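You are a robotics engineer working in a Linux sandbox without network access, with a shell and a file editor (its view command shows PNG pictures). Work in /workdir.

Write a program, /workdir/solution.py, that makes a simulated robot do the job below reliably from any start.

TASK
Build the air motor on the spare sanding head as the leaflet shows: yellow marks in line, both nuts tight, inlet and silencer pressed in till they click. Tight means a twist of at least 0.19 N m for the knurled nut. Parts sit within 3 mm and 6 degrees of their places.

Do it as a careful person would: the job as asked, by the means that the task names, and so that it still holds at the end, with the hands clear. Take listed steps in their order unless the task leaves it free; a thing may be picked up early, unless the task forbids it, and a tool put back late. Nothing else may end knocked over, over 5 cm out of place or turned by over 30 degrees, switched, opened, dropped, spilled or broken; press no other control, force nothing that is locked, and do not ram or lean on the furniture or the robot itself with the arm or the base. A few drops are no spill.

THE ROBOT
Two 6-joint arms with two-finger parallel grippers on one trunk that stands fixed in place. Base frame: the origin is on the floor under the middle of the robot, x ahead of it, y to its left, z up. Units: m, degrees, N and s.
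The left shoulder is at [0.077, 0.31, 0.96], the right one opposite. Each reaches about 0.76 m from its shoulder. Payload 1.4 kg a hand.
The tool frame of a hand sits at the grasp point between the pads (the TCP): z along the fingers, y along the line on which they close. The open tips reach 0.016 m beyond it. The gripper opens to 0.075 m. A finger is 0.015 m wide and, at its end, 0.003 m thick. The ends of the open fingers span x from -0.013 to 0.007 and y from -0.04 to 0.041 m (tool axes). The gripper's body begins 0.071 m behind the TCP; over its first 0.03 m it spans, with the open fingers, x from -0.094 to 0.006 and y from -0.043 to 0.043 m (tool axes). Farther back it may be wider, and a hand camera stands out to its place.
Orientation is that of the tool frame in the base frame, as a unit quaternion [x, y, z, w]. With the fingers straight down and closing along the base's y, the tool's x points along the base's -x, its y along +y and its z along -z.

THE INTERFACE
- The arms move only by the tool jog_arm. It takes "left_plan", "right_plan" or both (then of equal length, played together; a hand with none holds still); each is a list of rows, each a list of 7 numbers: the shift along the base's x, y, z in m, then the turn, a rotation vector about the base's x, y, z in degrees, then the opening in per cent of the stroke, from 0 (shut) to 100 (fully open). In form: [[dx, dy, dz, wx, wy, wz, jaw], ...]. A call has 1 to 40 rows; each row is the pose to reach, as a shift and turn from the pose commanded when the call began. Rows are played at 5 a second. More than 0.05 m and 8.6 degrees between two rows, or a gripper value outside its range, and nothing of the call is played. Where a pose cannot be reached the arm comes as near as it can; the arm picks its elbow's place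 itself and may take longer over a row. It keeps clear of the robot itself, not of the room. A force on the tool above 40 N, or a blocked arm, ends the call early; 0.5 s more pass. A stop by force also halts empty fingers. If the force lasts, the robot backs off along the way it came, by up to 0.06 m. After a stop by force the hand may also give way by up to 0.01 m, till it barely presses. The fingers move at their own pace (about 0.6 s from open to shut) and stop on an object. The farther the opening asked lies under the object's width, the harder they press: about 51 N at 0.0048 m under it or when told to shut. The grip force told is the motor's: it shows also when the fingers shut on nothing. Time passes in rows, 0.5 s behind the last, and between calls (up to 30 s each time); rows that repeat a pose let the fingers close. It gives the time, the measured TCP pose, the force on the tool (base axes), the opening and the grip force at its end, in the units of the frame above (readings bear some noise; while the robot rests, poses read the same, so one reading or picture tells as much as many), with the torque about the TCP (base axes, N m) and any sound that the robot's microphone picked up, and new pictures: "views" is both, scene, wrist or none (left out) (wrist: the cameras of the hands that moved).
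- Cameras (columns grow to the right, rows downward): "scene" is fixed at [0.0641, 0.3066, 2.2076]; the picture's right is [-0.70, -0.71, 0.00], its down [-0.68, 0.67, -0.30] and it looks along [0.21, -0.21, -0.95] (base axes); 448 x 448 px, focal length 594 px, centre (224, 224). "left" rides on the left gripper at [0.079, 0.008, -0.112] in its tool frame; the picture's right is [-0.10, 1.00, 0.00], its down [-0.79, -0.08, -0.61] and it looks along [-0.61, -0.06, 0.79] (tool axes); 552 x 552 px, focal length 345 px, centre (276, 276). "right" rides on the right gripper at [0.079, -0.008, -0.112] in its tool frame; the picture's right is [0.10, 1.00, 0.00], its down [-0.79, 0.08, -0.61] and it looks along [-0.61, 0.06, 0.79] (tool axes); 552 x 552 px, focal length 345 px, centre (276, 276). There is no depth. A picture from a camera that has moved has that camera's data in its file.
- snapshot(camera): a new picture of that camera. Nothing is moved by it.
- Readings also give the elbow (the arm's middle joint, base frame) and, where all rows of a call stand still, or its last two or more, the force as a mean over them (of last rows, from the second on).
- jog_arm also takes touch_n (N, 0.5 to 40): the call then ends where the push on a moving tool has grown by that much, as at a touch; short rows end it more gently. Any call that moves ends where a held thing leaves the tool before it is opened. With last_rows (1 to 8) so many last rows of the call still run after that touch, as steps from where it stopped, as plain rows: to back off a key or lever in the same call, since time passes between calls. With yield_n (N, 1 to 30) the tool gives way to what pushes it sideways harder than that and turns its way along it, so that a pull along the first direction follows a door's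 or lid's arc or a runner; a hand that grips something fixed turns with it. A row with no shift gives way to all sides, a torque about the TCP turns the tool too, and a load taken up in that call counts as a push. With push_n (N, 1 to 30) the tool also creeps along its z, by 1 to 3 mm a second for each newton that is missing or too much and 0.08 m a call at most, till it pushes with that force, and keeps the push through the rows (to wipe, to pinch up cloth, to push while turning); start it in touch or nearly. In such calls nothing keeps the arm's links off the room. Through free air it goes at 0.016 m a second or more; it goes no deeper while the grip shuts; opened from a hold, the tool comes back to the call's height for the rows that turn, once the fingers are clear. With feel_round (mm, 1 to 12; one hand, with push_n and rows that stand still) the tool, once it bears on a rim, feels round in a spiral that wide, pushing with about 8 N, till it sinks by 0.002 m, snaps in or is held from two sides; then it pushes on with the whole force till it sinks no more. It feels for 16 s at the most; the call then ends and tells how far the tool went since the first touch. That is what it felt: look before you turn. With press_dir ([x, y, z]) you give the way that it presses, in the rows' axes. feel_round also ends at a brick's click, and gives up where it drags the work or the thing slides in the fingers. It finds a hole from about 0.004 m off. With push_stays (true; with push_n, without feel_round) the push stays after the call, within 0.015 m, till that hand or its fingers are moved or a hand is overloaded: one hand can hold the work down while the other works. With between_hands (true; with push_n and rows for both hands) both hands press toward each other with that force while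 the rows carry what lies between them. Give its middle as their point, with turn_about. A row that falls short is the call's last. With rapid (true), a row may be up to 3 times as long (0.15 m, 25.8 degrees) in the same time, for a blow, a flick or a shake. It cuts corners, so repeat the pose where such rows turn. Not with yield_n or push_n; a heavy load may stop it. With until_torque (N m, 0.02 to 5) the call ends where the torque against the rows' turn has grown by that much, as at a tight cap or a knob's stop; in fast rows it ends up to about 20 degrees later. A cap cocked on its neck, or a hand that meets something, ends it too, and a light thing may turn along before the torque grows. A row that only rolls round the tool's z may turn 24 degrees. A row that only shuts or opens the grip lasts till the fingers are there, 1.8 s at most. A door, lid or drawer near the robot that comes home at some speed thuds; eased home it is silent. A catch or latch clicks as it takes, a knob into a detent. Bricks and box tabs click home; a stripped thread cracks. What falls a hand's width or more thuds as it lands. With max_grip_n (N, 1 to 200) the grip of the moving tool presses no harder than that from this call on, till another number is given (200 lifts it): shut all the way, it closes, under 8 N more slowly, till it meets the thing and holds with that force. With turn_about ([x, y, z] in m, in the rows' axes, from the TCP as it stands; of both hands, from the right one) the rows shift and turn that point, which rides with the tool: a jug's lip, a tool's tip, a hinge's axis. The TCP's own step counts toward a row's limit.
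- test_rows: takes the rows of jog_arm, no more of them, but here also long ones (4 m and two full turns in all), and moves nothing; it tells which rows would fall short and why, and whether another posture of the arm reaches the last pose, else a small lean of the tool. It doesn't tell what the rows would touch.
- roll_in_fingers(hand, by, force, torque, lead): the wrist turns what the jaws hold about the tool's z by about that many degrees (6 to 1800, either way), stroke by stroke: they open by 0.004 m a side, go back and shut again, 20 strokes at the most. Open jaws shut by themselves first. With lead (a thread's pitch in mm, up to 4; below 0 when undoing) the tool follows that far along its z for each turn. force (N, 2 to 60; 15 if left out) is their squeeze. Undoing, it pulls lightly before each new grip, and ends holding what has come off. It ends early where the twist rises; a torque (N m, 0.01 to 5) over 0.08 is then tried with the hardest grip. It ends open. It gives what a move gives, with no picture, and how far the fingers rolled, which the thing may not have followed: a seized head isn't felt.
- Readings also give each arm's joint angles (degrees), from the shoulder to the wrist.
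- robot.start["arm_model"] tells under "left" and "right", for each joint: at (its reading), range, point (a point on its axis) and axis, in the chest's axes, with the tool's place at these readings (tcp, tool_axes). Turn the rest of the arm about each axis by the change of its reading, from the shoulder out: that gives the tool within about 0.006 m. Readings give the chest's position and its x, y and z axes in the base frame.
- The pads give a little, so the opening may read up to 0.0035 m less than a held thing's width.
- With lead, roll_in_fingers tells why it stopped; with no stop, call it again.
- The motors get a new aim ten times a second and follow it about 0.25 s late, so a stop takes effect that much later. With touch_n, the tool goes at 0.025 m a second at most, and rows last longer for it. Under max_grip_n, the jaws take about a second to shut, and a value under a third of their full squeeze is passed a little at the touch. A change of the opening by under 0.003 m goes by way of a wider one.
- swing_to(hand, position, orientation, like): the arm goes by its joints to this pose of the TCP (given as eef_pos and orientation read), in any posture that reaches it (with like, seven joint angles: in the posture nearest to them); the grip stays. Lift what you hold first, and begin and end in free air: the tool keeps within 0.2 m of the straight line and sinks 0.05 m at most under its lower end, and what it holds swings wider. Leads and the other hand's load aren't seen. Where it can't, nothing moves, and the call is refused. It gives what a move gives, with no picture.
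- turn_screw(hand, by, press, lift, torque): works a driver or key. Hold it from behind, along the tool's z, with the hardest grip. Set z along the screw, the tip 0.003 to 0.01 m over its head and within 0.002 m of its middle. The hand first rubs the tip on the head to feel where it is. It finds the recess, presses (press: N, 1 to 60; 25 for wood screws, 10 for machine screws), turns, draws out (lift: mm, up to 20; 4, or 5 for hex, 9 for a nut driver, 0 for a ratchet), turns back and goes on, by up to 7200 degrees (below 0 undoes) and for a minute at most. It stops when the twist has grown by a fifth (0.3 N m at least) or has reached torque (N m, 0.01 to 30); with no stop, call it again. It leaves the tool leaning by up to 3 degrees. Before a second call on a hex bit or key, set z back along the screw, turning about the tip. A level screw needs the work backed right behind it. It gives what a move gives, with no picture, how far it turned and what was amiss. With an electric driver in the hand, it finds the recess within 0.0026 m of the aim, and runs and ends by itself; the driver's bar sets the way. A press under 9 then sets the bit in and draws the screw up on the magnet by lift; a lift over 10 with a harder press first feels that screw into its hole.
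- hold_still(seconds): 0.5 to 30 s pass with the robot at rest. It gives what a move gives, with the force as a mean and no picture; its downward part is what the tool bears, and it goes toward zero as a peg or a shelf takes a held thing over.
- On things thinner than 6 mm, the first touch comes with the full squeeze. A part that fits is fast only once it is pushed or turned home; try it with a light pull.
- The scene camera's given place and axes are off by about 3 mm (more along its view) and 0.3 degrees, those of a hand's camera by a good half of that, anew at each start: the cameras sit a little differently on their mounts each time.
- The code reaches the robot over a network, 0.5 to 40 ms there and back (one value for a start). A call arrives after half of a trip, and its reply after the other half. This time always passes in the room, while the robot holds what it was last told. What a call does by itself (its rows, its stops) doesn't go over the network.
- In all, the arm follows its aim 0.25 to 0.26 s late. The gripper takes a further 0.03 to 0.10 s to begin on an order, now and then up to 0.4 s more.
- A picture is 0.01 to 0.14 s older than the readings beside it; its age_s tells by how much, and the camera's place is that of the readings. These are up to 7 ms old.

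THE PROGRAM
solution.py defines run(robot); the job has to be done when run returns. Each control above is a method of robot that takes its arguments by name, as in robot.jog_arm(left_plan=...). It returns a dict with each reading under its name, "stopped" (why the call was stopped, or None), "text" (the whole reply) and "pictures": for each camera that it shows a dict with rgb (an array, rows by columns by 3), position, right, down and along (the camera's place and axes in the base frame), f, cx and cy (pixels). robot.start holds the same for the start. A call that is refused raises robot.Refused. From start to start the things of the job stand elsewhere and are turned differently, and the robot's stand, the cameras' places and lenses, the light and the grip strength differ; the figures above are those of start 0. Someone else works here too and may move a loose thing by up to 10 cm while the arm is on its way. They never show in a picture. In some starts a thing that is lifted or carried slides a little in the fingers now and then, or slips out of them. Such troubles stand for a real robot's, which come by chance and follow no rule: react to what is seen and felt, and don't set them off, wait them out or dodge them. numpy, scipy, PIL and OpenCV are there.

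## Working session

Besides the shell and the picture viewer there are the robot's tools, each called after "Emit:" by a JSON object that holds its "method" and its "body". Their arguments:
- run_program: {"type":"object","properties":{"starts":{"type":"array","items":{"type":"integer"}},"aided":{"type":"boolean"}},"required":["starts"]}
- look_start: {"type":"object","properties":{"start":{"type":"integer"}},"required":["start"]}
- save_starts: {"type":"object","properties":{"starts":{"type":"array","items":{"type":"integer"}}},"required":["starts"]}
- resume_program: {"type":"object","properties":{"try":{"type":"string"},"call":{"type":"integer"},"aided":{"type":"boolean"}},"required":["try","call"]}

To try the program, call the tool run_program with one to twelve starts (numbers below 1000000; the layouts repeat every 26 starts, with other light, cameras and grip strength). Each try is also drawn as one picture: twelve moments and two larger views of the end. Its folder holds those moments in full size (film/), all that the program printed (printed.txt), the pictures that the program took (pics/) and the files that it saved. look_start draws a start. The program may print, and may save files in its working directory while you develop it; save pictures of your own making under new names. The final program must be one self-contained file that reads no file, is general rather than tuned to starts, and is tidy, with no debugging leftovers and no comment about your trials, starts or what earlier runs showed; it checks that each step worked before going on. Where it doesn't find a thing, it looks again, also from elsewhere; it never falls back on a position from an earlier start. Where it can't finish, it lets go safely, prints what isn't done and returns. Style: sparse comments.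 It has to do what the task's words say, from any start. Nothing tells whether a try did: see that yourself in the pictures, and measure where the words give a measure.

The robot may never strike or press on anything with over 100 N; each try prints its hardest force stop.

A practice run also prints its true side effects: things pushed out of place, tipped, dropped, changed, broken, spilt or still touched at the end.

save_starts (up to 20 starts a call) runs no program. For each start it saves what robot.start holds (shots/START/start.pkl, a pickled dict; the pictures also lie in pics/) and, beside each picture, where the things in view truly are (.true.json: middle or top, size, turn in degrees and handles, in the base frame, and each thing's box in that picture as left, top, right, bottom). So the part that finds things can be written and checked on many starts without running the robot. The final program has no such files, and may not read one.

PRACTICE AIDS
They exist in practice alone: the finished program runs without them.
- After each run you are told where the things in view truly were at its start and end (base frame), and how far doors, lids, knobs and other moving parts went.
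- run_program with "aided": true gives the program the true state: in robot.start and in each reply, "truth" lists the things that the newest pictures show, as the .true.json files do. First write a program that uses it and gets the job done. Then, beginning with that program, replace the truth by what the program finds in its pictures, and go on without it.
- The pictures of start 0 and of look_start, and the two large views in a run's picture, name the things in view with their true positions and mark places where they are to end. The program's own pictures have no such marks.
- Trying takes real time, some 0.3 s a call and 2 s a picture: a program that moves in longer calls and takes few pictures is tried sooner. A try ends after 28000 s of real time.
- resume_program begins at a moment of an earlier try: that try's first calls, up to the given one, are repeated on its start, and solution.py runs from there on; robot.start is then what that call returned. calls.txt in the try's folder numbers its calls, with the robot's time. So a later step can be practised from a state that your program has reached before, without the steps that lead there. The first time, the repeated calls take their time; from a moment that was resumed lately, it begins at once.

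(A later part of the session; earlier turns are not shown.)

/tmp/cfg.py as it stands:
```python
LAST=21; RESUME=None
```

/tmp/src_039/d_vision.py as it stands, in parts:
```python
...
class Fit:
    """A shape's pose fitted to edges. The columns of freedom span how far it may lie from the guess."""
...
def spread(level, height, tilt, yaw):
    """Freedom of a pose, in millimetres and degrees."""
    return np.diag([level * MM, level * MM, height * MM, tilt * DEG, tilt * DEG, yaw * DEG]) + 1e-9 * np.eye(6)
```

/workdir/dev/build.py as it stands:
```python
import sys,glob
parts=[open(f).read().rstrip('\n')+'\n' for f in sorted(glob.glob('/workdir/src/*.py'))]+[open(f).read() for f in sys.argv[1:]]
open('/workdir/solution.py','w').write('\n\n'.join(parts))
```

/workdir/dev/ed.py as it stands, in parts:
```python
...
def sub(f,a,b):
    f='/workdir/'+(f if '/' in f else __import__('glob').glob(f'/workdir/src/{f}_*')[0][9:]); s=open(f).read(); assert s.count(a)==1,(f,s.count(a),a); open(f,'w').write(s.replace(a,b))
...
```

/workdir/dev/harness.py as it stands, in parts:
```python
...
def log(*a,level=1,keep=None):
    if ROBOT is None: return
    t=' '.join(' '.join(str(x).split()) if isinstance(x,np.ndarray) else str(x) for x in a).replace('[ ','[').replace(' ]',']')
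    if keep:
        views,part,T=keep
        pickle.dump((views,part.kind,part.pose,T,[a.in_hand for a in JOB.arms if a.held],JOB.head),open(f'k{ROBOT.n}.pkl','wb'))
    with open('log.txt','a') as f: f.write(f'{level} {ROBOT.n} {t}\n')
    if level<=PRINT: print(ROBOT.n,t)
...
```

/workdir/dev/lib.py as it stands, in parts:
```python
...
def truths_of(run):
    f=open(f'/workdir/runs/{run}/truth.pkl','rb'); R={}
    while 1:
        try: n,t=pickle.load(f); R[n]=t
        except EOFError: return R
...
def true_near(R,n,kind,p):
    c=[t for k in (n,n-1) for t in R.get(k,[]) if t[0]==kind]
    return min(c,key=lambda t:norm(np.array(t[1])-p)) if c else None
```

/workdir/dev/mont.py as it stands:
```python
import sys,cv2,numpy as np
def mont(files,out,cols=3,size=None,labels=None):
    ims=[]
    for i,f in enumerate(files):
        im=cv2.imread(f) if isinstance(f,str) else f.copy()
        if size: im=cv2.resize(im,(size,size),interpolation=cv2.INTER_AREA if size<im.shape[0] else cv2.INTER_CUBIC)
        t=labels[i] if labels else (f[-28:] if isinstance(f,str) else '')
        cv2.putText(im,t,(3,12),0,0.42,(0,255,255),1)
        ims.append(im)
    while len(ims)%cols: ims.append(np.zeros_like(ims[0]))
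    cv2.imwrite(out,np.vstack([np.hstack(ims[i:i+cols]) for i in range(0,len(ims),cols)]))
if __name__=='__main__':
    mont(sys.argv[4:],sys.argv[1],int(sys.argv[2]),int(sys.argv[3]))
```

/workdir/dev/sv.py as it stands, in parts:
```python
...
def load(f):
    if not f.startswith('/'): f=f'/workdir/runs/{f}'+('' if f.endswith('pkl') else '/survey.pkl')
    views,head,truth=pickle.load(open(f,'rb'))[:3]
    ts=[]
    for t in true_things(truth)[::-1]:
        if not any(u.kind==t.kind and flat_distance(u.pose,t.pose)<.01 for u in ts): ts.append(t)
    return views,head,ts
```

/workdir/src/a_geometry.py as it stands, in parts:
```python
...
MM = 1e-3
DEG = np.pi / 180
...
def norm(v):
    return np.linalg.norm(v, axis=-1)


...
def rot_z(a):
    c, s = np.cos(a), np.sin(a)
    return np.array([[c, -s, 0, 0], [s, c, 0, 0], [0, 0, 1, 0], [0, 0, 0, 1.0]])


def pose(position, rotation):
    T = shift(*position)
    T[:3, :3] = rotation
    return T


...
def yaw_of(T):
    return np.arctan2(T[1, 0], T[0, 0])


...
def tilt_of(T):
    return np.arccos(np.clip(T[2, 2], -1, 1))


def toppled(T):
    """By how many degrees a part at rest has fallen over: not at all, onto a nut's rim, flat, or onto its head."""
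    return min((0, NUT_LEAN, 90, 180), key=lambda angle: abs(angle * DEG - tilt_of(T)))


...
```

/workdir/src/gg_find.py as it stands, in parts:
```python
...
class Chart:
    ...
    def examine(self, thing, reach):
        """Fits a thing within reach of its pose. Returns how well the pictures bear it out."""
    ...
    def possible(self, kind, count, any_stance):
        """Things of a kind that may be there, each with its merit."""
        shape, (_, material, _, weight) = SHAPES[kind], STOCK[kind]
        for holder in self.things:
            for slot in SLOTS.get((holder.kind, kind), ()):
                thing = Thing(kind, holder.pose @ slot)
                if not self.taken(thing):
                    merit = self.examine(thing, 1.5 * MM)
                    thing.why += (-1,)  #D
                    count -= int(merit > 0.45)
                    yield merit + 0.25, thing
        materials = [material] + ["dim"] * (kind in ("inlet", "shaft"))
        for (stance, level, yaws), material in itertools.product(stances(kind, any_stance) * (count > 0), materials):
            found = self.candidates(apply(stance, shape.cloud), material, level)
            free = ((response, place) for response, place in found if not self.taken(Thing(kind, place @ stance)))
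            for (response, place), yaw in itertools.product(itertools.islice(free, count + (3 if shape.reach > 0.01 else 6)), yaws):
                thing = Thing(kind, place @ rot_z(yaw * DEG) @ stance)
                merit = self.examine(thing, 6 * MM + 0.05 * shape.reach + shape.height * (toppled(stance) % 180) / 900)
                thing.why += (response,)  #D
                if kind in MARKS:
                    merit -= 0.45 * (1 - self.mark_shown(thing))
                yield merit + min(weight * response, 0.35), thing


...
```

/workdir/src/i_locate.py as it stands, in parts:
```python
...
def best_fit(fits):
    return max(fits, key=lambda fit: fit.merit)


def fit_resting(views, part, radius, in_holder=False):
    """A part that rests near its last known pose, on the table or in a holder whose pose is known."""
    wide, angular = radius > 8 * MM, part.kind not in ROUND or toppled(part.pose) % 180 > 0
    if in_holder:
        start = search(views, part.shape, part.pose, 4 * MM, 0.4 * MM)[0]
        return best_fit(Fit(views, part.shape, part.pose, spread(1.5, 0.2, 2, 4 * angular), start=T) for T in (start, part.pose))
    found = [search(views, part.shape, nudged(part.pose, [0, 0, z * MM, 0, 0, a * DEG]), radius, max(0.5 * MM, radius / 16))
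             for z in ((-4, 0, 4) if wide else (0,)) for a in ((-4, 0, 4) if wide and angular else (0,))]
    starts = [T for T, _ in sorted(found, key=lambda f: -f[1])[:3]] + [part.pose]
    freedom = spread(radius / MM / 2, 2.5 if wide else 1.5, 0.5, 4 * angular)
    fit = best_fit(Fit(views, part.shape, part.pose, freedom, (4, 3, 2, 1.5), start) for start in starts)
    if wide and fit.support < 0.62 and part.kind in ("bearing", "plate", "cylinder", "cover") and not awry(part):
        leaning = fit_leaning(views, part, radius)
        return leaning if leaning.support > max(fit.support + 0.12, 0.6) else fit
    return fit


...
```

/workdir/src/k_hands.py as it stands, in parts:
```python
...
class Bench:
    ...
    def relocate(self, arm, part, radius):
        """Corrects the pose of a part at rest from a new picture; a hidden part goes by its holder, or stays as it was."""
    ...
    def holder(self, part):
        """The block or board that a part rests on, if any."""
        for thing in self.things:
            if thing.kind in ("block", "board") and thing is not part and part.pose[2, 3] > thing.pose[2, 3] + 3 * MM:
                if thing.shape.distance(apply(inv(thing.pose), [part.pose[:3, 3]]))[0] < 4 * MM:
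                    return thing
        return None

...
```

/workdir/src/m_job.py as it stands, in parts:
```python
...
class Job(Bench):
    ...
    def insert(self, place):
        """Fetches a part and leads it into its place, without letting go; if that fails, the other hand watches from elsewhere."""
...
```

```bash
cd /workdir; cat dev/harness.py dev/main.py dev/mk.py; for r in runs/044_*; do echo -n "$r: "; grep "relocate vane" $r/log.txt | sed 's/.*\[//; s/\].*//' | awk '{printf "%s ", $6}'; echo; done
```

```text
import pickle,time,sys
np.set_printoptions(suppress=True,linewidth=200)
class Counted:
    def __init__(s,r,n=0): s.r=r; s.n=n; s.start=r.start; s.Refused=r.Refused; s.truth={}; s.log=[]
    def __getstate__(s): return dict(n=s.n)
    def __setstate__(s,d): s.__dict__.update(d)
    def __getattr__(s,k):
        f=getattr(s.r,k)
        def g(**a):
            s.n+=1; r=f(**a)
            for t in r.get('truth') or []: s.truth[(t['name'],*t['centre'])]=t
            if r.get('truth'):
                with open('truth.pkl','ab') as fh: pickle.dump((s.n,[(NAMES.get(t['name'],t['name']),t['centre'],t['foot_top_z'],t.get('yaw')) for t in r['truth']]),fh)
            [log(l,level=0) for l in r['text'].split('\n') if l.startswith('heard')]
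            s.last=r; return r
        return g
NAMES={'ball bearing':'bearing','motor shaft':'shaft','end plate':'plate','rotor':'rotor','motor cylinder':'cylinder','vane':'vane','motor cover':'cover','washer':'washer','knurled nut':'nut','air inlet':'inlet','silencer':'silencer','vane block':'block','parts board':'board'}
def true_things(ts):
    out=[]
    for t in ts:
        T=shift(*t['centre'][:2],t['foot_top_z'][0])@rot_z((t['yaw']+(0 if t['name'] in('vane','rotor') else 90))*DEG)
        if t['name']=='leaflet': out.append(Thing('leaflet',T@shift(-.0965)@rot_y(-61*DEG)))
        elif t['name'] in NAMES: out.append(Thing(NAMES[t['name']],T))
    return out
U=np.r_[[MM]*3,[DEG]*3]; ROBOT=None; PRINT=-1; KEEP=[0]
def log(*a,level=1,keep=None):
    if ROBOT is None: return
    t=' '.join(' '.join(str(x).split()) if isinstance(x,np.ndarray) else str(x) for x in a).replace('[ ','[').replace(' ]',']')
    if keep:
        views,part,T=keep
        pickle.dump((views,part.kind,part.pose,T,[a.in_hand for a in JOB.arms if a.held],JOB.head),open(f'k{ROBOT.n}.pkl','wb'))
    with open('log.txt','a') as f: f.write(f'{level} {ROBOT.n} {t}\n')
    if level<=PRINT: print(ROBOT.n,t)
def _view_state(s): return {k:v for k,v in s.__dict__.items() if k not in('tones','clear')}
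View.__getstate__=_view_state
def _named_shape(k): return HEAD if k=='head' else SHAPES[k]
def _shape_reduce(s,p):
    for k,v in [('head',HEAD),*SHAPES.items()]:
        if v is s: return _named_shape,(k,)
    return object.__reduce_ex__(s,p)
Shape.__reduce_ex__=_shape_reduce
import types
_m=types.ModuleType('sol'); sys.modules['sol']=_m
for _k,_v in list(globals().items()):
    if (isinstance(_v,type) or _k=='_named_shape') and _v.__module__==_view_state.__module__: _v.__module__='sol'; setattr(_m,_k,_v)

def wrench(arm): return np.r_[arm.reply[arm.hand+'_force'],arm.reply[arm.hand+'_ft_torque']]
def weigh(arm):
    T=arm.tool; out=[]
    for z in (.04,0,.04,0):
        arm.go(shift(z=z)@T,.01); out.append(np.r_[wrench(arm),jacobian(arm.hand,arm.reading).T@wrench(arm),arm.command-arm.reading])
    pickle.dump(out,open('wr.pkl','ab')); log('  weigh',arm.held.kind,np.array(out)[:,2],np.mean(out,0)[:3].round(1))
def keep_survey(job,views,missing):
    pickle.dump((views,job.head,list(ROBOT.truth.values()),job.things),open(f'survey{ROBOT.n}.pkl','wb'))
    log('STOCK missing',missing,[(t.kind,round(float(t.merit),2),round(tilt_of(t.pose)/DEG)) for t in job.things if not t.built and t.kind not in('head','leaflet') and (t.merit<.78 or tilt_of(t.pose)>.1)],level=0)

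def trace(arm,before,part,options):
    r=arm.reply
    with open('trace.pkl','ab') as f: pickle.dump(dict(n=ROBOT.n,h=arm.hand,r0=before,c0=arm.command,c=np.array([c for c,_ in part]),r=arm.reading,off=arm.offset,w=wrench(arm),force=arm.force,fp=arm.force_point,width=arm.width,by=sys._getframe(2).f_code.co_name,reply={k:v for k,v in r.items() if k not in('pictures','truth')},opt=options),f)
import os
START=int(os.getcwd().split('start')[-1]) if '_start' in os.getcwd() else -1

def extra(arm): return [l for l in arm.reply['text'].split('\n') if not l.startswith(('left_','right_','chest','time')) and 'joints allow' not in l]

def dump_state():
    import traceback; log(traceback.format_exc().replace('\n',' | '),level=4); pickle.dump((JOB,0),open(f'st{ROBOT.n}.pkl','wb'))
import traceback
def run(robot):
    global ROBOT,JOB
    if RESUME:
        _f,_k=RESUME[START] if len(RESUME)>1 else [*RESUME.values()][0]; JOB,first=pickle.load(open(_f,'rb')); first=first if _k is None else _k; ROBOT=Counted(robot,JOB.arms[0].robot.n)
        for a in JOB.arms: a.robot=ROBOT; a.__dict__.setdefault('berth',0)
        for t in JOB.things: t.shape.__dict__.setdefault('tint',None)
    else:
        ROBOT=Counted(robot); JOB=Job(ROBOT); JOB.survey(); first=0
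    t0=time.time()
    try:
        if 'experiment' in globals(): return experiment(JOB)
        if RESUME and _k is not None: JOB.recover()
        for i,step in list(enumerate([*JOB.steps().values(),lambda:0]))[first:LAST+1]:
            pickle.dump((JOB,i),open(f'ck{i}_{ROBOT.n}.pkl','wb'))
            if i<LAST: log("STEP",i,round(time.time()-t0),ROBOT.last.get("time_s") if "last" in ROBOT.__dict__ else 0,level=0); JOB.carry_out(step)
    except Exception as e:
        print('step',locals().get('i'),ROBOT.n,''.join(traceback.format_exc().splitlines(True)[-(1 if isinstance(e,Failure) else 5):])); log(traceback.format_exc())
    if LAST>20: JOB.stand_back()
    print('real',round(time.time()-t0),'cpu',round(time.process_time()),'calls',ROBOT.n)
"mk.py [last step] [run-folder step] [extra.py]: builds a development solution.py"
import sys,glob,subprocess
a=[x for x in sys.argv[1:] if not x.endswith('.py')]; last=int(a[0]) if a else 99; res=None
if len(a)>1: res={int(r.split('start')[1]):((f'/workdir/runs/{r}/st'+k.split('@')[1]+'.pkl',int(k.split('@')[0])) if '@' in k else (glob.glob(f'/workdir/runs/{r}/ck{k}_*.pkl')[0],None)) for r,k in zip(a[1::2],a[2::2])}; print(*res.values())
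open('/tmp/cfg.py','w').write(f'LAST={last}; RESUME={res!r}\n')
subprocess.run(['python3','/workdir/dev/build.py','/workdir/dev/harness.py','/tmp/cfg.py','/workdir/dev/main.py']+[x for x in sys.argv[1:] if x.endswith('.py')])
runs/044_start133: -0.1 0. 0. -0.6 0.2 -0.8 -0.8 0.1 -0.5 -1.2 -0. 0.1 -0.8 0.2 0.3 
runs/044_start135: -0.9 0.1 -0.8 0.1 -1.4 -0. -0.1 -0.1 -0.2 0. 0.4 0.4 -1. -0. -2.2 
runs/044_start136: 0.2 0.6 0.8 -0.1 0.8 0.3 0.5 0.3 0.2 0.5 1.1 0.4 0.1 
runs/044_start137: 0.1 -0.5 0.1 0.2 -0. 0. -0.2 0.1 0.3 -0.6 -0.6 0.1 0.2 0.2 -0.4 
runs/044_start138: -0.9 -0.9 0.6 0.3 0.3 -1. 1.2 0.6 -0.2 1.1 0.4 -0.2 0.8 1.1 
runs/044_start139: 0.1 0.1 -0.4 -0.6 -0.1 -0.3 0.3 0.1 0. 0. -0.1 0.2 0.5 0.6 
runs/044_start140: -0.9 -1.3 -1. 0.1 -0.3 -0.1 0.2 0.2 -0.5 -0.1 0.3 0.1 0.9 0.6 0.7 
runs/044_start141: -0.5 -0.4 -0.3 -0.3 -0.7 -0.8 -0.7 -0.3 -0.2 -0.5 -0.7 -0.1 -0.6 
runs/044_start148: -0.6 1.4 0.9 0.6 -0.4 1.2 0.5 -0.4 1.3 -0.6 1.2 0.9 0.7 -0.5 1. 
runs/044_start151: -0.4 0.7 -0.3 0.6 1. 0.1 0.1 1.1 -0. 0.2 1.5 -0.3 1.5 
runs/044_start153: 0.9 1. -0.4 0.8 1.3 1.2 0.7 1.2 1.1 1. 1.4 1.6 1. 1.3 1.1 
runs/044_start155: -0.3 0.1 0.1 0.6 0.2 -0.1 0.5 0.1 -0.8 0.3 -0.1 0.3 0.5 0.3 
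```

```bash
cd /workdir; cat src/d_vision.py; cat dev/lib.py 2>/dev/null | head -60
```

```text
# ---------------------------------------------------------------- pictures

CAMERA_MOUNT = {
    "left": pose([0.079, 0.0077, -0.1125], turn([-0.4964, -0.5475, 1.6013])),
    "right": pose([0.079, -0.0077, -0.1125], turn([-0.5336, -0.4839, 1.4151])),
}


def sample(image, pixels):
    grid = pixels.astype(np.float32)
    return cv2.remap(image, grid[..., 0], grid[..., 1], cv2.INTER_LINEAR, borderMode=cv2.BORDER_REPLICATE)


def redness(tones):
    return np.clip((2 * np.log(tones[..., 0] / tones[..., 1]) - 0.02) / 0.12, 0, 1)


def change(difference, inner, tint):
    """How strong an edge is; the edge of a tinted thing counts only if that tint lies inside it."""
    return norm(difference) if tint is None else redness(inner) * np.sqrt(norm(difference) * np.maximum(2 * difference @ tint, 0))


class View:
    """A hand camera's picture, with the pose that the camera truly had."""

    def __init__(self, picture, camera, mount, opening):
        self.rgb, self.focal = picture["rgb"], picture["f"]
        self.centre = np.array([picture["cx"], picture["cy"]]) - 0.5
        self.camera, self.mount, self.hand = camera, mount, hand_shape(opening)
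        self.screens = []

    @property
    def tool(self):
        return self.camera @ inv(self.mount)

    def tones(self):
        return cv2.GaussianBlur(np.sqrt(self.rgb.astype(np.float32) + 8), (0, 0), 0.6)

    def clear(self):
        """The pixels that the camera's own hand leaves free."""
        hand = self.covered([apply(self.tool, corners) for corners in self.hand.pieces + [box((-94, 8), (-47, 47), (-56, -88))]], 12)
        return np.pad(~hand[3:-3, 3:-3], 3)

    def covered(self, bodies, border):
        """The pixels on and round convex bodies, each given by its corners."""
        mask = np.zeros(self.rgb.shape[:2], np.uint8)
        for corners in bodies:
            corners = corners[(corners - self.camera[:3, 3]) @ self.camera[:3, 2] > 0.02]
            if len(corners):
                hull = cv2.convexHull(np.round(self.project(corners)).astype(np.int32))
                cv2.fillConvexPoly(mask, hull, 1)
                cv2.polylines(mask, [hull], True, 1, border)
        return mask > 0

    def project(self, points, camera=None):
        camera = self.camera if camera is None else camera
        local = (points - camera[:3, 3]) @ camera[:3, :3]
        return self.centre + self.focal * local[..., :2] / np.maximum(local[..., 2:], 1e-3)

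    def rays(self, pixels):
        flat = (np.asarray(pixels) - self.centre) / self.focal
        return unit(np.concatenate([flat, np.ones_like(flat[..., :1])], -1) @ self.camera[:3, :3].T)

    def on_level(self, pixels, z):
        rays = self.rays(pixels)
        return self.camera[:3, 3] + rays * (z - self.camera[2, 3]) / np.minimum(rays[..., 2:], -1e-3)

    def shows(self, points, of=None):
        seen = (np.abs(self.project(points) - self.centre) < self.centre - 3).all(1)
        for shape, T in ([(self.hand, self.tool)] if self.hand else []) + self.screens:
            if seen.any() and shape is not of:
                into = inv(T)
                seen[seen] = ~shape.hides(apply(into, self.camera[:3, 3]), apply(into, points[seen]), -0.2 * MM)
        return seen

    def edges(self, shape, T):
        """The shape's edge points in sight (its own frame), their pixels and their normals in the picture."""
        local, tangents = shape.edges(apply(inv(T), self.camera[:3, 3]))
        seen = self.shows(apply(T, local), shape)
        local, tangents = local[seen], tangents[seen]
        pixels = self.project(apply(T, local))
        along = unit(self.project(apply(T, local + 1e-4 * tangents)) - pixels)
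        normals = along[:, ::-1] * [1, -1]
        outward = ((pixels - self.project(apply(T, shape.centre))) * normals).sum(1, keepdims=True) >= 0
        return local, pixels, np.where(outward, normals, -normals)

    def contrast(self, pixels, normals, offsets, tint):
        """How sharply the picture changes across each edge, at offsets along its normal."""
        along = normals[:, None, ::-1] * [1, -1]
        line = pixels[:, None] + offsets[:, None] * normals[:, None]
        a, b, c, d = (sample(self.tones, line + i * 0.6 * normals[:, None] + j * along)
                      for i, j in ((1, 0.7), (1, -0.7), (-1, 0.7), (-1, -0.7)))
        inner = sample(self.tones, line - 1.5 * normals[:, None])
        return np.maximum(change(c + d - a - b, inner, tint) / 2.4 - 0.25 * norm(a - b + c - d), 0)

    def find_edges(self, pixels, normals, reach, tint=None):
        """For each edge point the offset of the likeliest edge near it, and how far to trust that."""
        offsets = np.arange(-np.ceil(2 * reach) - 1, np.ceil(2 * reach) + 2) / 2
        strength = self.contrast(pixels, normals, offsets, tint)
        left, middle, right = strength[:, :-2], strength[:, 1:-1], strength[:, 2:]
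        merit = np.sqrt(middle) * ((middle >= left) & (middle > right)) * np.exp(-0.8 * (offsets[1:-1] / reach) ** 2)
        best = np.arange(len(pixels)), merit.argmax(1)
        fine = 0.25 * (left[best] - right[best]) / np.minimum(left[best] + right[best] - 2 * middle[best], -1e-6)
        trust = np.clip((middle[best] - 0.12) / 0.4, 0, 1) * (merit[best] > 0)
        return offsets[1:-1][best[1]] + np.clip(fine, -0.3, 0.3), trust


def edge_scores(views, shape, T, moves):
    """How well the shape's edges lie on edges of the pictures after each move (x, y, z, yaw)."""
    total, count = np.zeros(len(moves)), 0
    for view in views:
        local, _, normals = view.edges(shape, T)
        if len(local) < 6:
            continue
        stride = 1 + len(local) // 120
        arms, normals = local[::stride] @ T[:3, :3].T, normals[::stride]
        points = T[:3, 3] + moves[:, None, :3] + arms + moves[:, None, 3:] * np.cross(UP, arms)
        pixels, along = view.project(points), normals[:, ::-1] * [1, -1]
        across, lengthwise = (sample(view.tones, pixels - d) - sample(view.tones, pixels + d) for d in (normals, along))
        strength = np.maximum(change(across, sample(view.tones, pixels - 1.2 * normals), shape.tint) - 1.2 * norm(lengthwise), 0)
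        total += (strength / (strength + 0.8)).sum(1)
        count += len(arms)
    return total / max(count, 1)


def search(views, shape, T, radius, step):
    """The best level shift of the shape within the radius, and its score."""
    ticks = np.arange(-int(radius / step), int(radius / step) + 1) * step
    moves = np.array([(x, y, 0, 0) for x in ticks for y in ticks if np.hypot(x, y) <= radius])
    scores = edge_scores(views, shape, T, moves)
    best = np.argmax(scores * (1 - 0.1 * (norm(moves) / radius) ** 2))
    return shift(*moves[best, :3]) @ T, scores[best]


def pixel_jacobian(view, points, pivot):
    """How the points' pixels move when they shift and turn about the pivot."""
    R = view.camera[:3, :3]
    local = (points - view.camera[:3, 3]) @ R
    slopes = view.focal / local[:, 2, None, None] * (R.T[:2] - (local[:, :2] / local[:, 2:])[:, :, None] * R.T[2])
    return np.concatenate([slopes, np.cross((points - pivot)[:, None], slopes)], axis=2)


class Fit:
    """A shape's pose fitted to edges. The columns of freedom span how far it may lie from the guess."""

    def __init__(self, views, shape, guess, freedom, reaches=(4, 3, 2, 1.5), start=None, marks=None):
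        self.pose = guess if start is None else start
        x = np.linalg.lstsq(freedom, gap(self.pose, guess), rcond=None)[0]
        self.support, self.count, information = 0.0, 0, np.eye(len(x))
        for reach in reaches:
            J, error, trust = self.measure(views, shape, reach, marks)
            self.count = len(error)
            if self.count < 6:
                break
            J, step = J @ freedom, np.zeros(len(x))
            for scale in (reach / 2, reach / 3, reach / 4):
                weight = trust / (1 + ((error - J @ step) / scale) ** 2) ** 1.5
                information = J.T @ (weight[:, None] * J) + np.eye(len(x))
                step = np.linalg.solve(information, J.T @ (weight * error) - x)
            x = x + step
            self.pose = nudged(guess, freedom @ x)
            self.support = np.mean(np.minimum(2 * trust, 1) * (np.abs(error - J @ step) < 0.9))
        self.covariance = freedom @ np.linalg.inv(information) @ freedom.T
        self.surprise = norm(x)
        self.merit = (self.support - 0.4) * self.count - 0.3 * self.surprise ** 2
        axis = apply(self.pose, np.outer(np.linspace(0.05, 0.95, 12), shape.height * UP))
        for view in views if shape.tint is not None else ():
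            self.merit += (2 * redness(sample(view.tones, view.project(axis[None]))[0]) - 1) @ view.shows(axis, shape)

    def measure(self, views, shape, reach, marks):
        rows, pivot = [np.zeros((0, 8))], self.pose[:3, 3]
        for view in views:
            local, pixels, normals = view.edges(shape, self.pose)
            if len(local):
                J = np.einsum("ni,nij->nj", normals, pixel_jacobian(view, apply(self.pose, local), pivot))
                rows.append(np.column_stack([J, *view.find_edges(pixels, normals, reach, shape.tint)]))
        if marks:
            points = apply(self.pose, [point for point, _ in marks])
            error = np.array([pixel for _, pixel in marks]) - views[0].project(points)
            J = pixel_jacobian(views[0], points, pivot).reshape(-1, 6)
            rows.append(np.column_stack([J, error.ravel(), np.full(len(J), 40.0)]))
        rows = np.vstack(rows)
        return rows[:, :6], rows[:, 6], rows[:, 7]


def spread(level, height, tilt, yaw):
    """Freedom of a pose, in millimetres and degrees."""
    return np.diag([level * MM, level * MM, height * MM, tilt * DEG, tilt * DEG, yaw * DEG]) + 1e-9 * np.eye(6)
import os
os.environ['OPENBLAS_NUM_THREADS']='1'
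import sys,glob,pickle,time,json
sys.path.insert(0,'/workdir/dev')
from mont import mont
if os.path.exists('/workdir/view/a.png') and not os.environ.get('BG'): os.remove('/workdir/view/a.png')
for _f in sorted(glob.glob('/workdir/src/*.py')): exec(compile(open(_f).read(),_f,'exec'))
np.set_printoptions(suppress=True,linewidth=200)
def campose(p): return pose(p['position'],Rotation.from_matrix(np.c_[p['right'],p['down'],p['along']]).as_matrix())
def overlay(view,items,size=400,pad=1.25,gamma=.7,box=None):
    px=[view.edges(s,T)[1] for s,T in items]; a=px[0] if len(px[0]) else view.project(items[0][1][None,:3,3])
    c=(a.max(0)+a.min(0))/2; r=max((a.max(0)-a.min(0)).max()/2*pad,14)
    if box is not None: c,r=np.array(box[:2],float),box[2]
    k=size/(2*r); M=np.array([[-k,0,size/2+k*c[0]],[0,-k,size/2+k*c[1]]])
    im=cv2.warpAffine((255*(view.rgb[...,::-1]/255.)**gamma).astype('u1'),M,(size,size),flags=cv2.INTER_CUBIC)
    for a,col in zip(px,[(0,0,255),(0,255,255),(255,0,255),(255,255,0)]*9):
        for u in a: cv2.circle(im,tuple(np.round((M@np.r_[u,1])*16).astype(int)),14,col,-1,cv2.LINE_AA,4)
    return im
def tune(make,par,obs,freedom,free=None,iters=5,marks=None):
    "fit shape parameters; obs: list of [views,T]"
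    par=dict(par); keys=free or list(par)
    for it in range(iters):
        sh=make(**par); A=np.eye(len(keys))*2; b=np.zeros(len(keys)); reach=max(1.5,4-it)
        alt=[make(**{**par,k:par[k]+1e-5}) for k in keys]; sup=[]
        for n,o in enumerate(obs):
            f=Fit(o[0],sh,o[1],freedom,start=o[2] if len(o)>2 else None,reaches=(reach,reach),marks=marks[n] if marks else None); o[2:]=[f.pose]; T=f.pose; sup.append(f.support)
            rows=[]
            for v in o[0]:
                local,px,nr=v.edges(sh,T)
                if len(local)<5: continue
                e,w=v.find_edges(px,nr,reach); w=w/(1+(e/(reach/3))**2)
                PJ=np.einsum('ni,nij->nj',nr,pixel_jacobian(v,apply(T,local),T[:3,3])); cols=[]
                for s2 in alt:
                    l2=s2.edges(apply(inv(T),v.camera[:3,3]))[0]
                    from scipy.spatial import cKDTree
                    d,i=cKDTree(l2).query(local); dl=(l2[i]-local)*(d<1e-6)[:,None]/1e-5
                    cols.append((PJ[:,:3]*(dl@T[:3,:3].T)).sum(1))
                rows.append(np.column_stack([PJ@freedom*(0 if marks else 1),*cols,e,w]))
            if not rows: continue
            R=np.vstack(rows); J=R[:,:-2]; H=J.T@(R[:,-1:]*J); g=J.T@(R[:,-1]*R[:,-2]); S=H[6:,:6]@np.linalg.inv(H[:6,:6]+np.eye(6))
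            A+=H[6:,6:]-S@H[:6,6:]; b+=g[6:]
        d=np.clip(np.linalg.solve(A,b)*1.3,-2,2)
        for k,x in zip(keys,d): par[k]=round(par[k]+x,3)+1.1e-4
    print({k:round(float(v),2) for k,v in par.items()},'support',np.round(np.percentile(sup,[0,50]),2))
    return par
class FakeRobot:
    def __init__(s,reply): s.start=reply
    def snapshot(s,camera): return {'pictures':{camera:s.pic}}
def logview(a,e):
    a.note(e['reply']); a.command,a.sag=e['command'],e['sag']; a.robot.pic=e['p']; v=a.view(); v.tag=e['tag']; return v
U=np.r_[[MM]*3,[DEG]*3]
def surveys(): return {int(d.split('start')[1]):d for d in sorted(glob.glob('/workdir/runs/01[0-3]_start*')) if os.path.exists(d+'/log.pkl')}
def loadlog(d): return [e for e in pickle.load(open(d+'/log.pkl','rb')) if e['h']!='scene']
NAMES={'ball bearing':'bearing','motor shaft':'shaft','end plate':'plate','rotor':'rotor','motor cylinder':'cylinder','vane':'vane','motor cover':'cover','washer':'washer','knurled nut':'nut','air inlet':'inlet','silencer':'silencer','vane block':'block','parts board':'board'}
def truths(log):
    out={}
    for e in log:
        for t in e.get('truth') or []:
            if t['name'] in NAMES: out[(t['name'],*t['centre'])]=(NAMES[t['name']],shift(*t['centre'][:2],t['foot_top_z'][0])@rot_z((t['yaw']+90)*DEG))
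    return list(out.values())
```

```bash
cd /workdir/dev; cat eng.py | head -30; cat > vy.py <<'E'
exec(open('/workdir/dev/lib.py').read()); exec(open('/workdir/dev/harness.py').read())
import re
for d in sorted(glob.glob(f'/workdir/runs/{sys.argv[1]}_start*')):
    tr={}
    with open(d+'/truth.pkl','rb') as f:
        try:
            while 1: n,t=pickle.load(f); tr[n]=t
        except EOFError: pass
    L=open(d+'/log.txt').read().split('\n'); out=[]
    for i,l in enumerate(L):
        if 'relocate' in l: last=l
        if 'pick miss' in l: pm=l
        if ' width ' in l and 'vane' in last:
            n=int(last.split()[1]); views,kind,P,T,_,_=pickle.load(open(f'{d}/k{n}.pkl','rb'))
            c=[t for t in tr.get(n,[]) if t[0]=='vane']
            if not c: continue
            t=min(c,key=lambda t:np.hypot(*(np.array(t[1][:2])-T[:2,3])))
            out.append(f"{((yaw_of(T)/DEG-t[3]+90)%180-90):.1f}/{pm.split('[')[-1][:-1].split()[-1]} z{(T[2,3]-t[2][0])/MM:.1f} t{tilt_of(T)/DEG:.0f}")
    print(d[-3:],' | '.join(out))
E
python3 vy.py 044; python3 vy.py 039
```

```text
import glob,re,sys,numpy as np
N='be sh pl ro cy va va va va va pl be co wa wa nu - nu - in si'.split(); S={}
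for d in sorted(glob.glob(f'/workdir/runs/{sys.argv[1]}_start*')):
    last=None
    for l in open(d+'/log.txt'):
        w=l.split()
        if len(w)<3 or w[0]=='4': continue
        if w[2]=='STEP': step=int(w[3])
        if w[2]=='engage':
            m=np.array(re.search(r'\[(.*)\]',l)[1].split(),float)
            if m[2]>(4.2 if N[step]=='wa' else .8 if N[step]=='be' else 2.7 if N[step]=='nu' else 3.8): S.setdefault(N[step],[]).append((round(np.hypot(*m[:2]),1),m[2],d.split('/')[-1].replace('_start','/'),int(w[1])))
for k,v in S.items():
    v.sort(); print(k,len(v),np.percentile([x[0] for x in v],[50,90]).round(1),' '.join(f'{a}/{b}@{c}:{d}' for a,b,c,d in v[-5:]))Traceback (most recent call last):
  File "/workdir/dev/vy.py", line 14, in <module>
    n=int(last.split()[1]); views,kind,P,T,_,_=pickle.load(open(f'{d}/k{n}.pkl','rb'))
                                               ~~~~~~~~~~~^^^^^^^^^^^^^^^^^^^^^^^^^^^^
AttributeError: Can't get attribute 'View' on <module 'sol'>
Traceback (most recent call last):
  File "/workdir/dev/vy.py", line 14, in <module>
    n=int(last.split()[1]); views,kind,P,T,_,_=pickle.load(open(f'{d}/k{n}.pkl','rb'))
                                               ~~~~~~~~~~~^^^^^^^^^^^^^^^^^^^^^^^^^^^^
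AttributeError: Can't get attribute 'View' on <module 'sol'>
```

```bash
cd /workdir/dev; head -5 show.py; head -5 dry.py; sed -i '1s/.*/from lib import *; exec(open("harness.py").read())/' vy.py; head -3 plan.py
```

```text
"show.py run n... [pad=] [size=]: overlays of kept views"
from lib import *
o=dict(pad=1.6,size=300,cols=4,raw=0); o.update({k:float(v) for k,v in (x.split('=') for x in sys.argv if '=' in x)}); ims=[]; lab=[]; run=sys.argv[1]
for n in [x for x in sys.argv[2:] if '=' not in x]:
    if 'start' in n: run=n; continue
from lib import *
class Stop(Exception): pass
def put_arm(arm,q):
    arm.force=arm.force*0; arm.reading=q-arm.error(q); arm.reading=q-arm.error(arm.reading+arm.offset); arm.command=arm.reading+arm.bias(q); arm.width=arm.opening if not arm.held else arm.width
def _rt(s,arm,stops): put_arm(arm,stops[-1])
"dry planning of all steps on true layouts"
from lay import *
import dry, lib
```

```bash
cd /workdir/dev; tail -25 lib.py; cat dry.py; sed -i '1s/.*/from lib import */' vy.py; python3 vy.py 044; python3 vy.py 039
```

```text
def walk(run,a,b,rows=()):
    J=job_at(run,a)
    for r in traces(run):
        if a<=r['n']<=b:
            arm=[x for x in J.arms if x.hand==r['h']][0]; arm.note(r['reply']); arm.command=r['c'][-1]; arm.force=r['force']; arm.force_point=r['fp']
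            tip=lambda T:(apply(inv(J.head)@T,FINGERTIP)/MM).round(1)
            print(r['n'],r['h'][0],r['by'],len(r['c']),tip(arm.tool),(arm.q/DEG).round().astype(int),r['w'][:3],round(r['width']/MM,1),(r['reply']['stopped'] or '')[:30])
            if r['n'] in rows:
                for c in r['c']: print('    ',tip(arm.forward(c+arm.error(c+arm.offset))),(c/DEG).round().astype(int))
def picview(f,opening=.002):
    p=json.load(open(f[:-3]+'json')); p['rgb']=cv2.imread(f)[...,::-1].copy(); h='left' if 'left' in f else 'right'
    if 'f' not in p: print(p.keys())
    return View(p,campose(p),CAMERA_MOUNT[h],opening)
def truths_of(run):
    f=open(f'/workdir/runs/{run}/truth.pkl','rb'); R={}
    while 1:
        try: n,t=pickle.load(f); R[n]=t
        except EOFError: return R
def true_head(run):
    R=truths_of(run); H=pickle.load(open(glob.glob(f'/workdir/runs/{run}/k*.pkl')[0],'rb'))[5]
    P=[t[1] for n in R for t in R[n] if t[0] in('plate','cylinder') and norm(np.array(t[1][:2])-H[:2,3])<.008 and t[1][2]<.84]
    return np.r_[np.mean(P,0)[:2],.74]
def true_near(R,n,kind,p):
    c=[t for k in (n,n-1) for t in R.get(k,[]) if t[0]==kind]
    return min(c,key=lambda t:norm(np.array(t[1])-p)) if c else None
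from lib import *
class Stop(Exception): pass
def put_arm(arm,q):
    arm.force=arm.force*0; arm.reading=q-arm.error(q); arm.reading=q-arm.error(arm.reading+arm.offset); arm.command=arm.reading+arm.bias(q); arm.width=arm.opening if not arm.held else arm.width
def _rt(s,arm,stops): put_arm(arm,stops[-1])
Bench.run_through=_rt
def _stop(*a,**k): raise Stop
Arm.view=_stop; Arm.play=_stop
def state(run,n): return pickle.load(open(f'/workdir/runs/{run}/st{n}.pkl','rb'))[0]
def why(sp,q,opening):
    T,c,r=arm_balls(sp.arm,q); hand=hand_shape(opening); f,fr=finger_balls(T,opening); own=np.vstack([c[:8],f]); C,R=np.vstack([c,f]),np.r_[r,fr]
    d=dict(table=(c[:,2]-r).min()-TABLE_Z,things=(sp.tree.query(c)[0]-r).min(),own=norm(own[:,None]-[arm_base(sp.arm.hand),c[-1]]).min()-.1,beam=room_from_beam(forward(sp.arm.hand,q-sp.arm.offset),hand),
      wall=(C[:,:2]@sp.walls[:,:2].T+sp.walls[:,2]-R[:,None]).min(),other=(norm(C[:,None]-sp.other_centres)-R[:,None]-sp.other_radii).min()-.018,hand=hand.distance(apply(inv(T),sp.cloud)).min())
    k=min(d,key=d.get); return f'{k}{d[k]/MM:.0f}'
133 2.5/0.2 z-0.5 t2 | -7.7/-0.7 z0.2 t1 | -3.3/-0.8 z0.1 t1 | 2.5/0.2 z-0.7 t3 | -0.0/0.1 z-0.7 t3
135 -3.2/-0.5 z-1.8 t2 | 6.8/-0. z-1.2 t1 | -2.3/-0.1 z-0.8 t2 | -1.1/0.4 z-1.0 t2 | 8.9/-2.3 z-0.4 t1
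136 -1.4/0.7 z-0.6 t1 | -0.8/-0. z-0.4 t1 | -1.2/0.4 z-0.8 t1 | -0.1/0.6 z-0.4 t2 | -2.1/0.1 z-0.4 t1
137 -2.9/0. z0.9 t2 | -1.8/0.1 z0.5 t2 | -3.6/0.2 z0.8 t2 | -5.4/-0.1 z0.7 t2 | -4.7/-0. z0.9 t2
138 -11.9/-0.9 z1.2 t1 | -6.2/0.2 z0.7 t1 | 4.5/-0.1 z0.3 t3 | -0.2/-0.3 z0.4 t1 | 0.2/1. z0.0 t1
139 -0.7/0.3 z0.3 t2 | -4.0/-0. z0.7 t2 | 2.0/0.1 z0.2 t2 | -4.6/-0. z0.7 t2 | -3.3/-0.1 z0.8 t2
140 -2.8/-1.1 z4.9 t3 | -2.2/0.1 z5.0 t1 | 2.8/0.2 z3.7 t3 | -3.0/-0. z1.0 t1 | -2.4/0.9 z0.3 t0 | -3.0/0.6 z0.1 t0
141 4.2/-0.3 z1.1 t1 | 1.1/-0.8 z-0.7 t2 | 0.4/-0.4 z-1.0 t1 | 0.3/-0.6 z-1.2 t1 | 8.8/-0.5 z-1.5 t3
148 2.1/1. z-0.1 t1 | 0.9/0.8 z0.4 t1 | 0.9/1.2 z0.3 t2 | 2.4/0.8 z0.3 t1 | 1.5/1.1 z0.5 t2
151 2.0/0.7 z-0.4 t1 | 0.8/0.4 z-0.1 t1 | 1.9/-0.1 z0.2 t0 | 2.6/0. z-0.0 t0 | -0.7/1.3 z0.3 t1
153 2.0/-0.5 z-1.2 t2 | 3.5/1.2 z-1.2 t1 | 1.1/1. z-1.2 t2 | 0.8/1.7 z-1.1 t2 | 1.7/0.9 z-1.2 t2
155 -3.0/0.2 z-0.5 t1 | -2.9/-0. z-0.4 t1 | -3.2/-0.7 z-0.4 t2 | -0.8/0.2 z-0.7 t1 | -2.0/0. z-0.8 t2
108 3.0/0.9 z0.9 t1 | 1.8/1.2 z0.6 t1 | -0.6/0.2 z0.9 t1 | 1.8/0.6 z0.9 t1 | 3.8/1.4 z1.0 t2
117 -2.5/0.6 z-0.9 t0 | -2.3/0.6 z-0.8 t1 | -1.6/0.2 z-0.7 t1 | -5.3/-0.1 z-0.7 t1 | -3.3/-0. z-0.6 t1
118 -2.3/-0.3 z-0.2 t2 | -2.4/0.4 z0.3 t2 | -3.8/0. z0.0 t2 | -5.1/-0.6 z-0.1 t1 | 0.5/-0. z-0.4 t1
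119 0.2/0.4 z-0.9 t2 | -2.9/-0.3 z-0.4 t1 | -3.2/-0.7 z-0.5 t1 | -5.3/-0.1 z-0.3 t1 | -5.5/-0.1 z0.1 t2
120 -7.6/0.1 z0.7 t2 | -4.5/0.5 z0.9 t2 | -2.4/0.2 z0.9 t1 | -3.6/-0.4 z0.7 t1 | -9.6/-0.6 z1.0 t2
121 3.4/0.4 z-0.6 t1 | 1.0/0.9 z-0.2 t1 | 1.4/1.2 z-0.5 t2 | -0.2/1.1 z0.0 t1 | -0.7/0.4 z-0.2 t2
123 -4.3/-0. z-0.3 t1 | -9.6/-0.3 z-0.3 t1 | -11.5/0.1 z-0.6 t1 | -8.1/-0.3 z0.2 t3 | -8.1/0.5 z-0.4 t2
124 -4.6/-0.1 z-0.3 t2 | -8.4/0.5 z-0.4 t1 | -3.5/0. z-0.3 t1 | -9.3/-0.1 z0.8 t1 | 5.2/-0.2 z-0.8 t90 | -19.8/-0. z5.5 t88 | -88.6/-0. z5.9 t88
126 
128 1.3/-0.1 z0.2 t1 | 1.9/-0.2 z-0.2 t0 | 0.9/-0.5 z-0.5 t1 | 0.5/-0.1 z-0.3 t1 | -1.6/-0.2 z-0.1 t2
131 2.1/0. z0.1 t0 | 0.7/0.6 z0.0 t1 | -1.1/1.3 z0.2 t1 | 2.2/0.5 z-0.2 t2 | 1.0/0.9 z-0.4 t1
132 -0.1/0.6 z-1.5 t0 | -0.6/0.1 z-1.2 t1 | 0.4/0.1 z-1.3 t1 | 4.1/0.9 z-1.2 t1 | 2.3/0. z-1.4 t2
```

```bash
cd /workdir/dev; cat ed.py; grep -n "def job_at" -A8 lib.py; grep -n "def upright" -A8 ../src/a_geometry.py; grep -n "def toppled" -A6 ../src/*.py; grep -n "NUT_LEAN" ../src/*.py
cat > vz.py <<'E'
from lib import *
import lib
res=[]
for d in [d for r in sys.argv[1:] for d in sorted(glob.glob(f'/workdir/runs/{r}*'))]:
    run=d.split('/')[-1]; tr=truths_of(run); L=open(d+'/log.txt').read().split('\n'); out=[]
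    J=pickle.load(open(glob.glob(d+'/ck0_*.pkl')[0],'rb'))[0]
    for t in J.things:
        h=J.holder(t)
        if h and t.kind=='vane': t.pose[:3,:3]=(h.pose@rot_z(np.pi/2))[:3,:3]
    for l in L:
        if 'STOCK' in l and int(l.split()[1])>100:
            f=glob.glob(d+f'/survey{l.split()[1]}.pkl')[0]; J.things=pickle.load(open(f,'rb'))[3]
            for t in J.things:
                h=J.holder(t)
                if h and t.kind=='vane' and not toppled(t.pose): t.pose[:3,:3]=(h.pose@rot_z(np.pi/2))[:3,:3]
        if 'relocate' in l and l[0]=='2':
            n=int(l.split()[1]); kind=l.split()[3]; part=None
            if kind not in('vane','washer','shaft'): continue
            views,kind,P,T,_,_=pickle.load(open(f'{d}/k{n}.pkl','rb'))
            part=min((t for t in J.things if t.kind==kind),key=lambda t:norm(t.pose[:3,3]-P[:3,3]))
            if norm(part.pose[:3,3]-P[:3,3])>.012 or not J.holder(part): part=None; continue
            J.look=lambda *a:views[0]
            try: J.relocate(None,part,14*MM if first else 4*MM)
            except Failure as e: out.append('LOST')
            first=False
        if 'FETCH' in l or 'DETOUR' in l or 'ASIDE' in l: first=True
        if ' width ' in l and part:
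            t=true_near(tr,n,kind,part.middle)
            if not t: continue
            e=lambda T:np.r_[(T[:3,3]-[*t[1][:2],t[2][0]])/MM,((yaw_of(T)/DEG-t[3]+90)%180-90)*(kind=='vane')]
            res.append((kind,e(T),e(part.pose))); out.append(f"{kind[0]} z{e(T)[2]:.1f}>{e(part.pose)[2]:.1f}"+(f" y{e(part.pose)[3]:.0f}" if kind=='vane' else ''))
    print(run[-3:],' | '.join(out),flush=True)
for k in('vane','washer','shaft'):
    for i in(1,2): a=np.array([r[i] for r in res if r[0]==k]); print(k,np.sqrt((a**2).mean(0)).round(2),np.abs(a).max(0).round(1))
E
python3 - <<'E'
import sys; sys.path.insert(0,'/workdir/dev')
from ed import *
sub('i','''        return best_fit(Fit(views, part.shape, part.pose, spread(1.5, 0.2, 2, 4 * angular), start=T) for T in (start, part.pose))
''','''        freedom = spread(1.5, 0.2, 2, 4 * angular) if toppled(part.pose) or part.kind != "vane" else spread(1.5, 0.2, 0.5, 0)
        return best_fit(Fit(views, part.shape, part.pose, freedom, start=T) for T in (start, part.pose))
''')
sub('gg','''                    merit = self.examine(thing, 1.5 * MM)
''','''                    merit = self.examine(thing, 1.5 * MM)
                    thing.pose = pose(thing.pose[:3, 3], (holder.pose @ slot)[:3, :3])
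''')
E
time python3 vz.py 044
```

```text
import re
def sub(f,a,b):
    f='/workdir/'+(f if '/' in f else __import__('glob').glob(f'/workdir/src/{f}_*')[0][9:]); s=open(f).read(); assert s.count(a)==1,(f,s.count(a),a); open(f,'w').write(s.replace(a,b))
def put(f,text):
    "replaces the def/class whose header begins text (same indent), or appends it"
    f=__import__('glob').glob(f'/workdir/src/{f}_*')[0]; s=open(f).read(); text=text.strip('\n')+'\n'
    ind,kind,name=re.match(r'( *)(def|class) (\w+)',text).groups()
    ms=list(re.finditer(rf'^{ind}{kind} {name}\b.*\n(?:\n*{ind} +.*\n)*',s,re.M)); assert len(ms)<2,name
    s=s[:ms[0].start()]+text+s[ms[0].end():] if ms else s.rstrip('\n')+('\n\n' if ind else '\n\n\n')+text
    open(f,'w').write(s)
def cut(f,name):
    f=__import__('glob').glob(f'/workdir/src/{f}_*')[0]; s=open(f).read()
    m=re.search(rf'\n*^( *)(?:def|class) {name}\b.*\n(?:\n*\1 +.*\n)*',s,re.M); open(f,'w').write(s[:m.start()]+'\n'+s[m.end():])
77:def job_at(run,n):
78-    "the Job of the last checkpoint before call n"
79-    cks=[(int(f.split('_')[-1][:-4]),f) for f in glob.glob(f'/workdir/runs/{run}/ck*')]
80-    return pickle.load(open(max(c for c in cks if c[0]<=n)[1],'rb'))[0]
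81-def walk(run,a,b,rows=()):
82-    J=job_at(run,a)
83-    for r in traces(run):
84-        if a<=r['n']<=b:
85-            arm=[x for x in J.arms if x.hand==r['h']][0]; arm.note(r['reply']); arm.command=r['c'][-1]; arm.force=r['force']; arm.force_point=r['fp']
101:def upright(T):
102-    return shift(*T[:3, 3]) @ rot_z(yaw_of(T))
103-
104-
105-def tilt_of(T):
106-    return np.arccos(np.clip(T[2, 2], -1, 1))
107-
108-
109-def toppled(T):
../src/a_geometry.py:109:def toppled(T):
../src/a_geometry.py-110-    """By how many degrees a part at rest has fallen over: not at all, onto a nut's rim, flat, or onto its head."""
../src/a_geometry.py-111-    return min((0, NUT_LEAN, 90, 180), key=lambda angle: abs(angle * DEG - tilt_of(T)))
../src/a_geometry.py-112-
../src/a_geometry.py-113-
../src/a_geometry.py-114-def flat_distance(A, B):
../src/a_geometry.py-115-    return norm(A[:2, 3] - B[:2, 3])
../src/a_geometry.py:17:NUT_LEAN = 50.6
../src/a_geometry.py:111:    return min((0, NUT_LEAN, 90, 180), key=lambda angle: abs(angle * DEG - tilt_of(T)))
../src/gg_find.py:64:        found += [(lying(shape, NUT_LEAN), 0.012, range(0, 360, 36)), (lying(shape, 180), 0.012, (0,))]
133 s z1.0>1.0 | v z-0.5>-0.5 y1 | v z0.2>0.2 y1 | v z0.1>0.2 y1 | v z-0.7>-0.7 y0 | v z-0.7>-0.7 y0 | w z0.7>0.7 | w z1.4>1.4
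135 s z0.9>0.9 | v z-1.8>-1.7 y1 | v z-1.2>-1.2 y0 | v z-0.8>-0.8 y0 | v z-1.0>-1.0 y0 | v z-0.4>-0.4 y0 | w z0.9>0.9 | w z0.1>0.1
136 s z3.0>3.0 | v z-0.6>-0.6 y1 | v z-0.4>-0.4 y1 | v z-0.8>-0.8 y1 | v z-0.4>-0.4 y1 | v z-0.4>-0.4 y1 | w z-0.9>-0.9 | w z-0.4>-0.4
137 s z1.5>1.5 | v z0.9>0.9 y1 | v z0.5>0.6 y1 | v z0.8>0.8 y1 | v z0.7>0.7 y1 | v z0.9>0.9 y1 | w z1.8>1.8 | w z1.3>1.3
138 s z0.3>0.3 | v z1.2>1.2 y-0 | v z0.7>0.7 y-0 | v z0.3>0.3 y-0 | v z0.4>0.3 y1 | v z0.0>0.0 y1 | w z0.3>0.3 | w z0.2>0.2
139 s z2.2>2.2 | v z0.3>0.3 y0 | v z0.7>0.7 y0 | v z0.2>0.2 y0 | v z0.7>0.7 y0 | v z0.8>0.7 y1 | w z0.8>0.8 | w z0.7>0.7
140 s z4.5>4.5 | v z4.9>4.9 y-0 | v z5.0>5.0 y-0 | v z3.7>3.7 y-0 | v z1.0>1.0 y-0 | v z0.3>0.3 y-1 | v z0.1>0.1 y-0 | w z0.2>0.2 | w z-0.1>-0.1
141 s z2.2>2.2 | v z1.1>1.2 y1 | v z-0.7>-0.6 y1 | v z-1.0>-1.0 y1 | v z-1.2>-1.2 y1 | v z-1.5>-1.4 y1 | w z0.2>0.2 | w z-0.5>-0.5
148 s z-1.5>-1.5 | v z-0.1>-0.1 y1 | v z0.4>0.4 y0 | v z0.3>0.3 y0 | v z0.3>0.3 y1 | v z0.5>0.5 y1 | w z0.4>0.4 | w z0.7>0.7
151 s z1.5>1.5 | v z-0.4>-0.4 y-0 | v z-0.1>-0.1 y-0 | v z0.2>0.2 y0 | v z-0.0>-0.0 y0 | v z0.3>0.3 y0 | w z0.2>0.2 | w z0.2>0.2
153 s z-0.2>-0.2 | v z-1.2>-1.2 y-0 | v z-1.2>-1.2 y-0 | v z-1.2>-1.2 y-0 | v z-1.1>-1.1 y-0 | v z-1.2>-1.2 y0 | w z1.1>1.1 | w z1.1>1.1
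155 s z1.9>1.9 | v z-0.5>-0.5 y0 | v z-0.4>-0.4 y1 | v z-0.4>-0.4 y1 | v z-0.7>-0.7 y1 | v z-0.8>-0.8 y1 | w z0.2>0.2 | w z1.0>1.0
vane [2.47 1.45 1.25 3.59] [ 8.2  3.1  5.  11.9]
vane [2.72 1.17 1.25 0.68] [7.8 2.7 5.  1.5]
washer [6.71 0.63 0.78 0.  ] [12.6  1.4  1.8  0. ]
washer [6.71 0.63 0.78 0.  ] [12.6  1.4  1.8  0. ]
shaft [3.37 2.31 2.05 0.  ] [6.1 4.5 4.5 0. ]
shaft [3.37 2.31 2.05 0.  ] [6.1 4.5 4.5 0. ]
real	0m31.927s
user	0m30.109s
sys	0m1.277s
```

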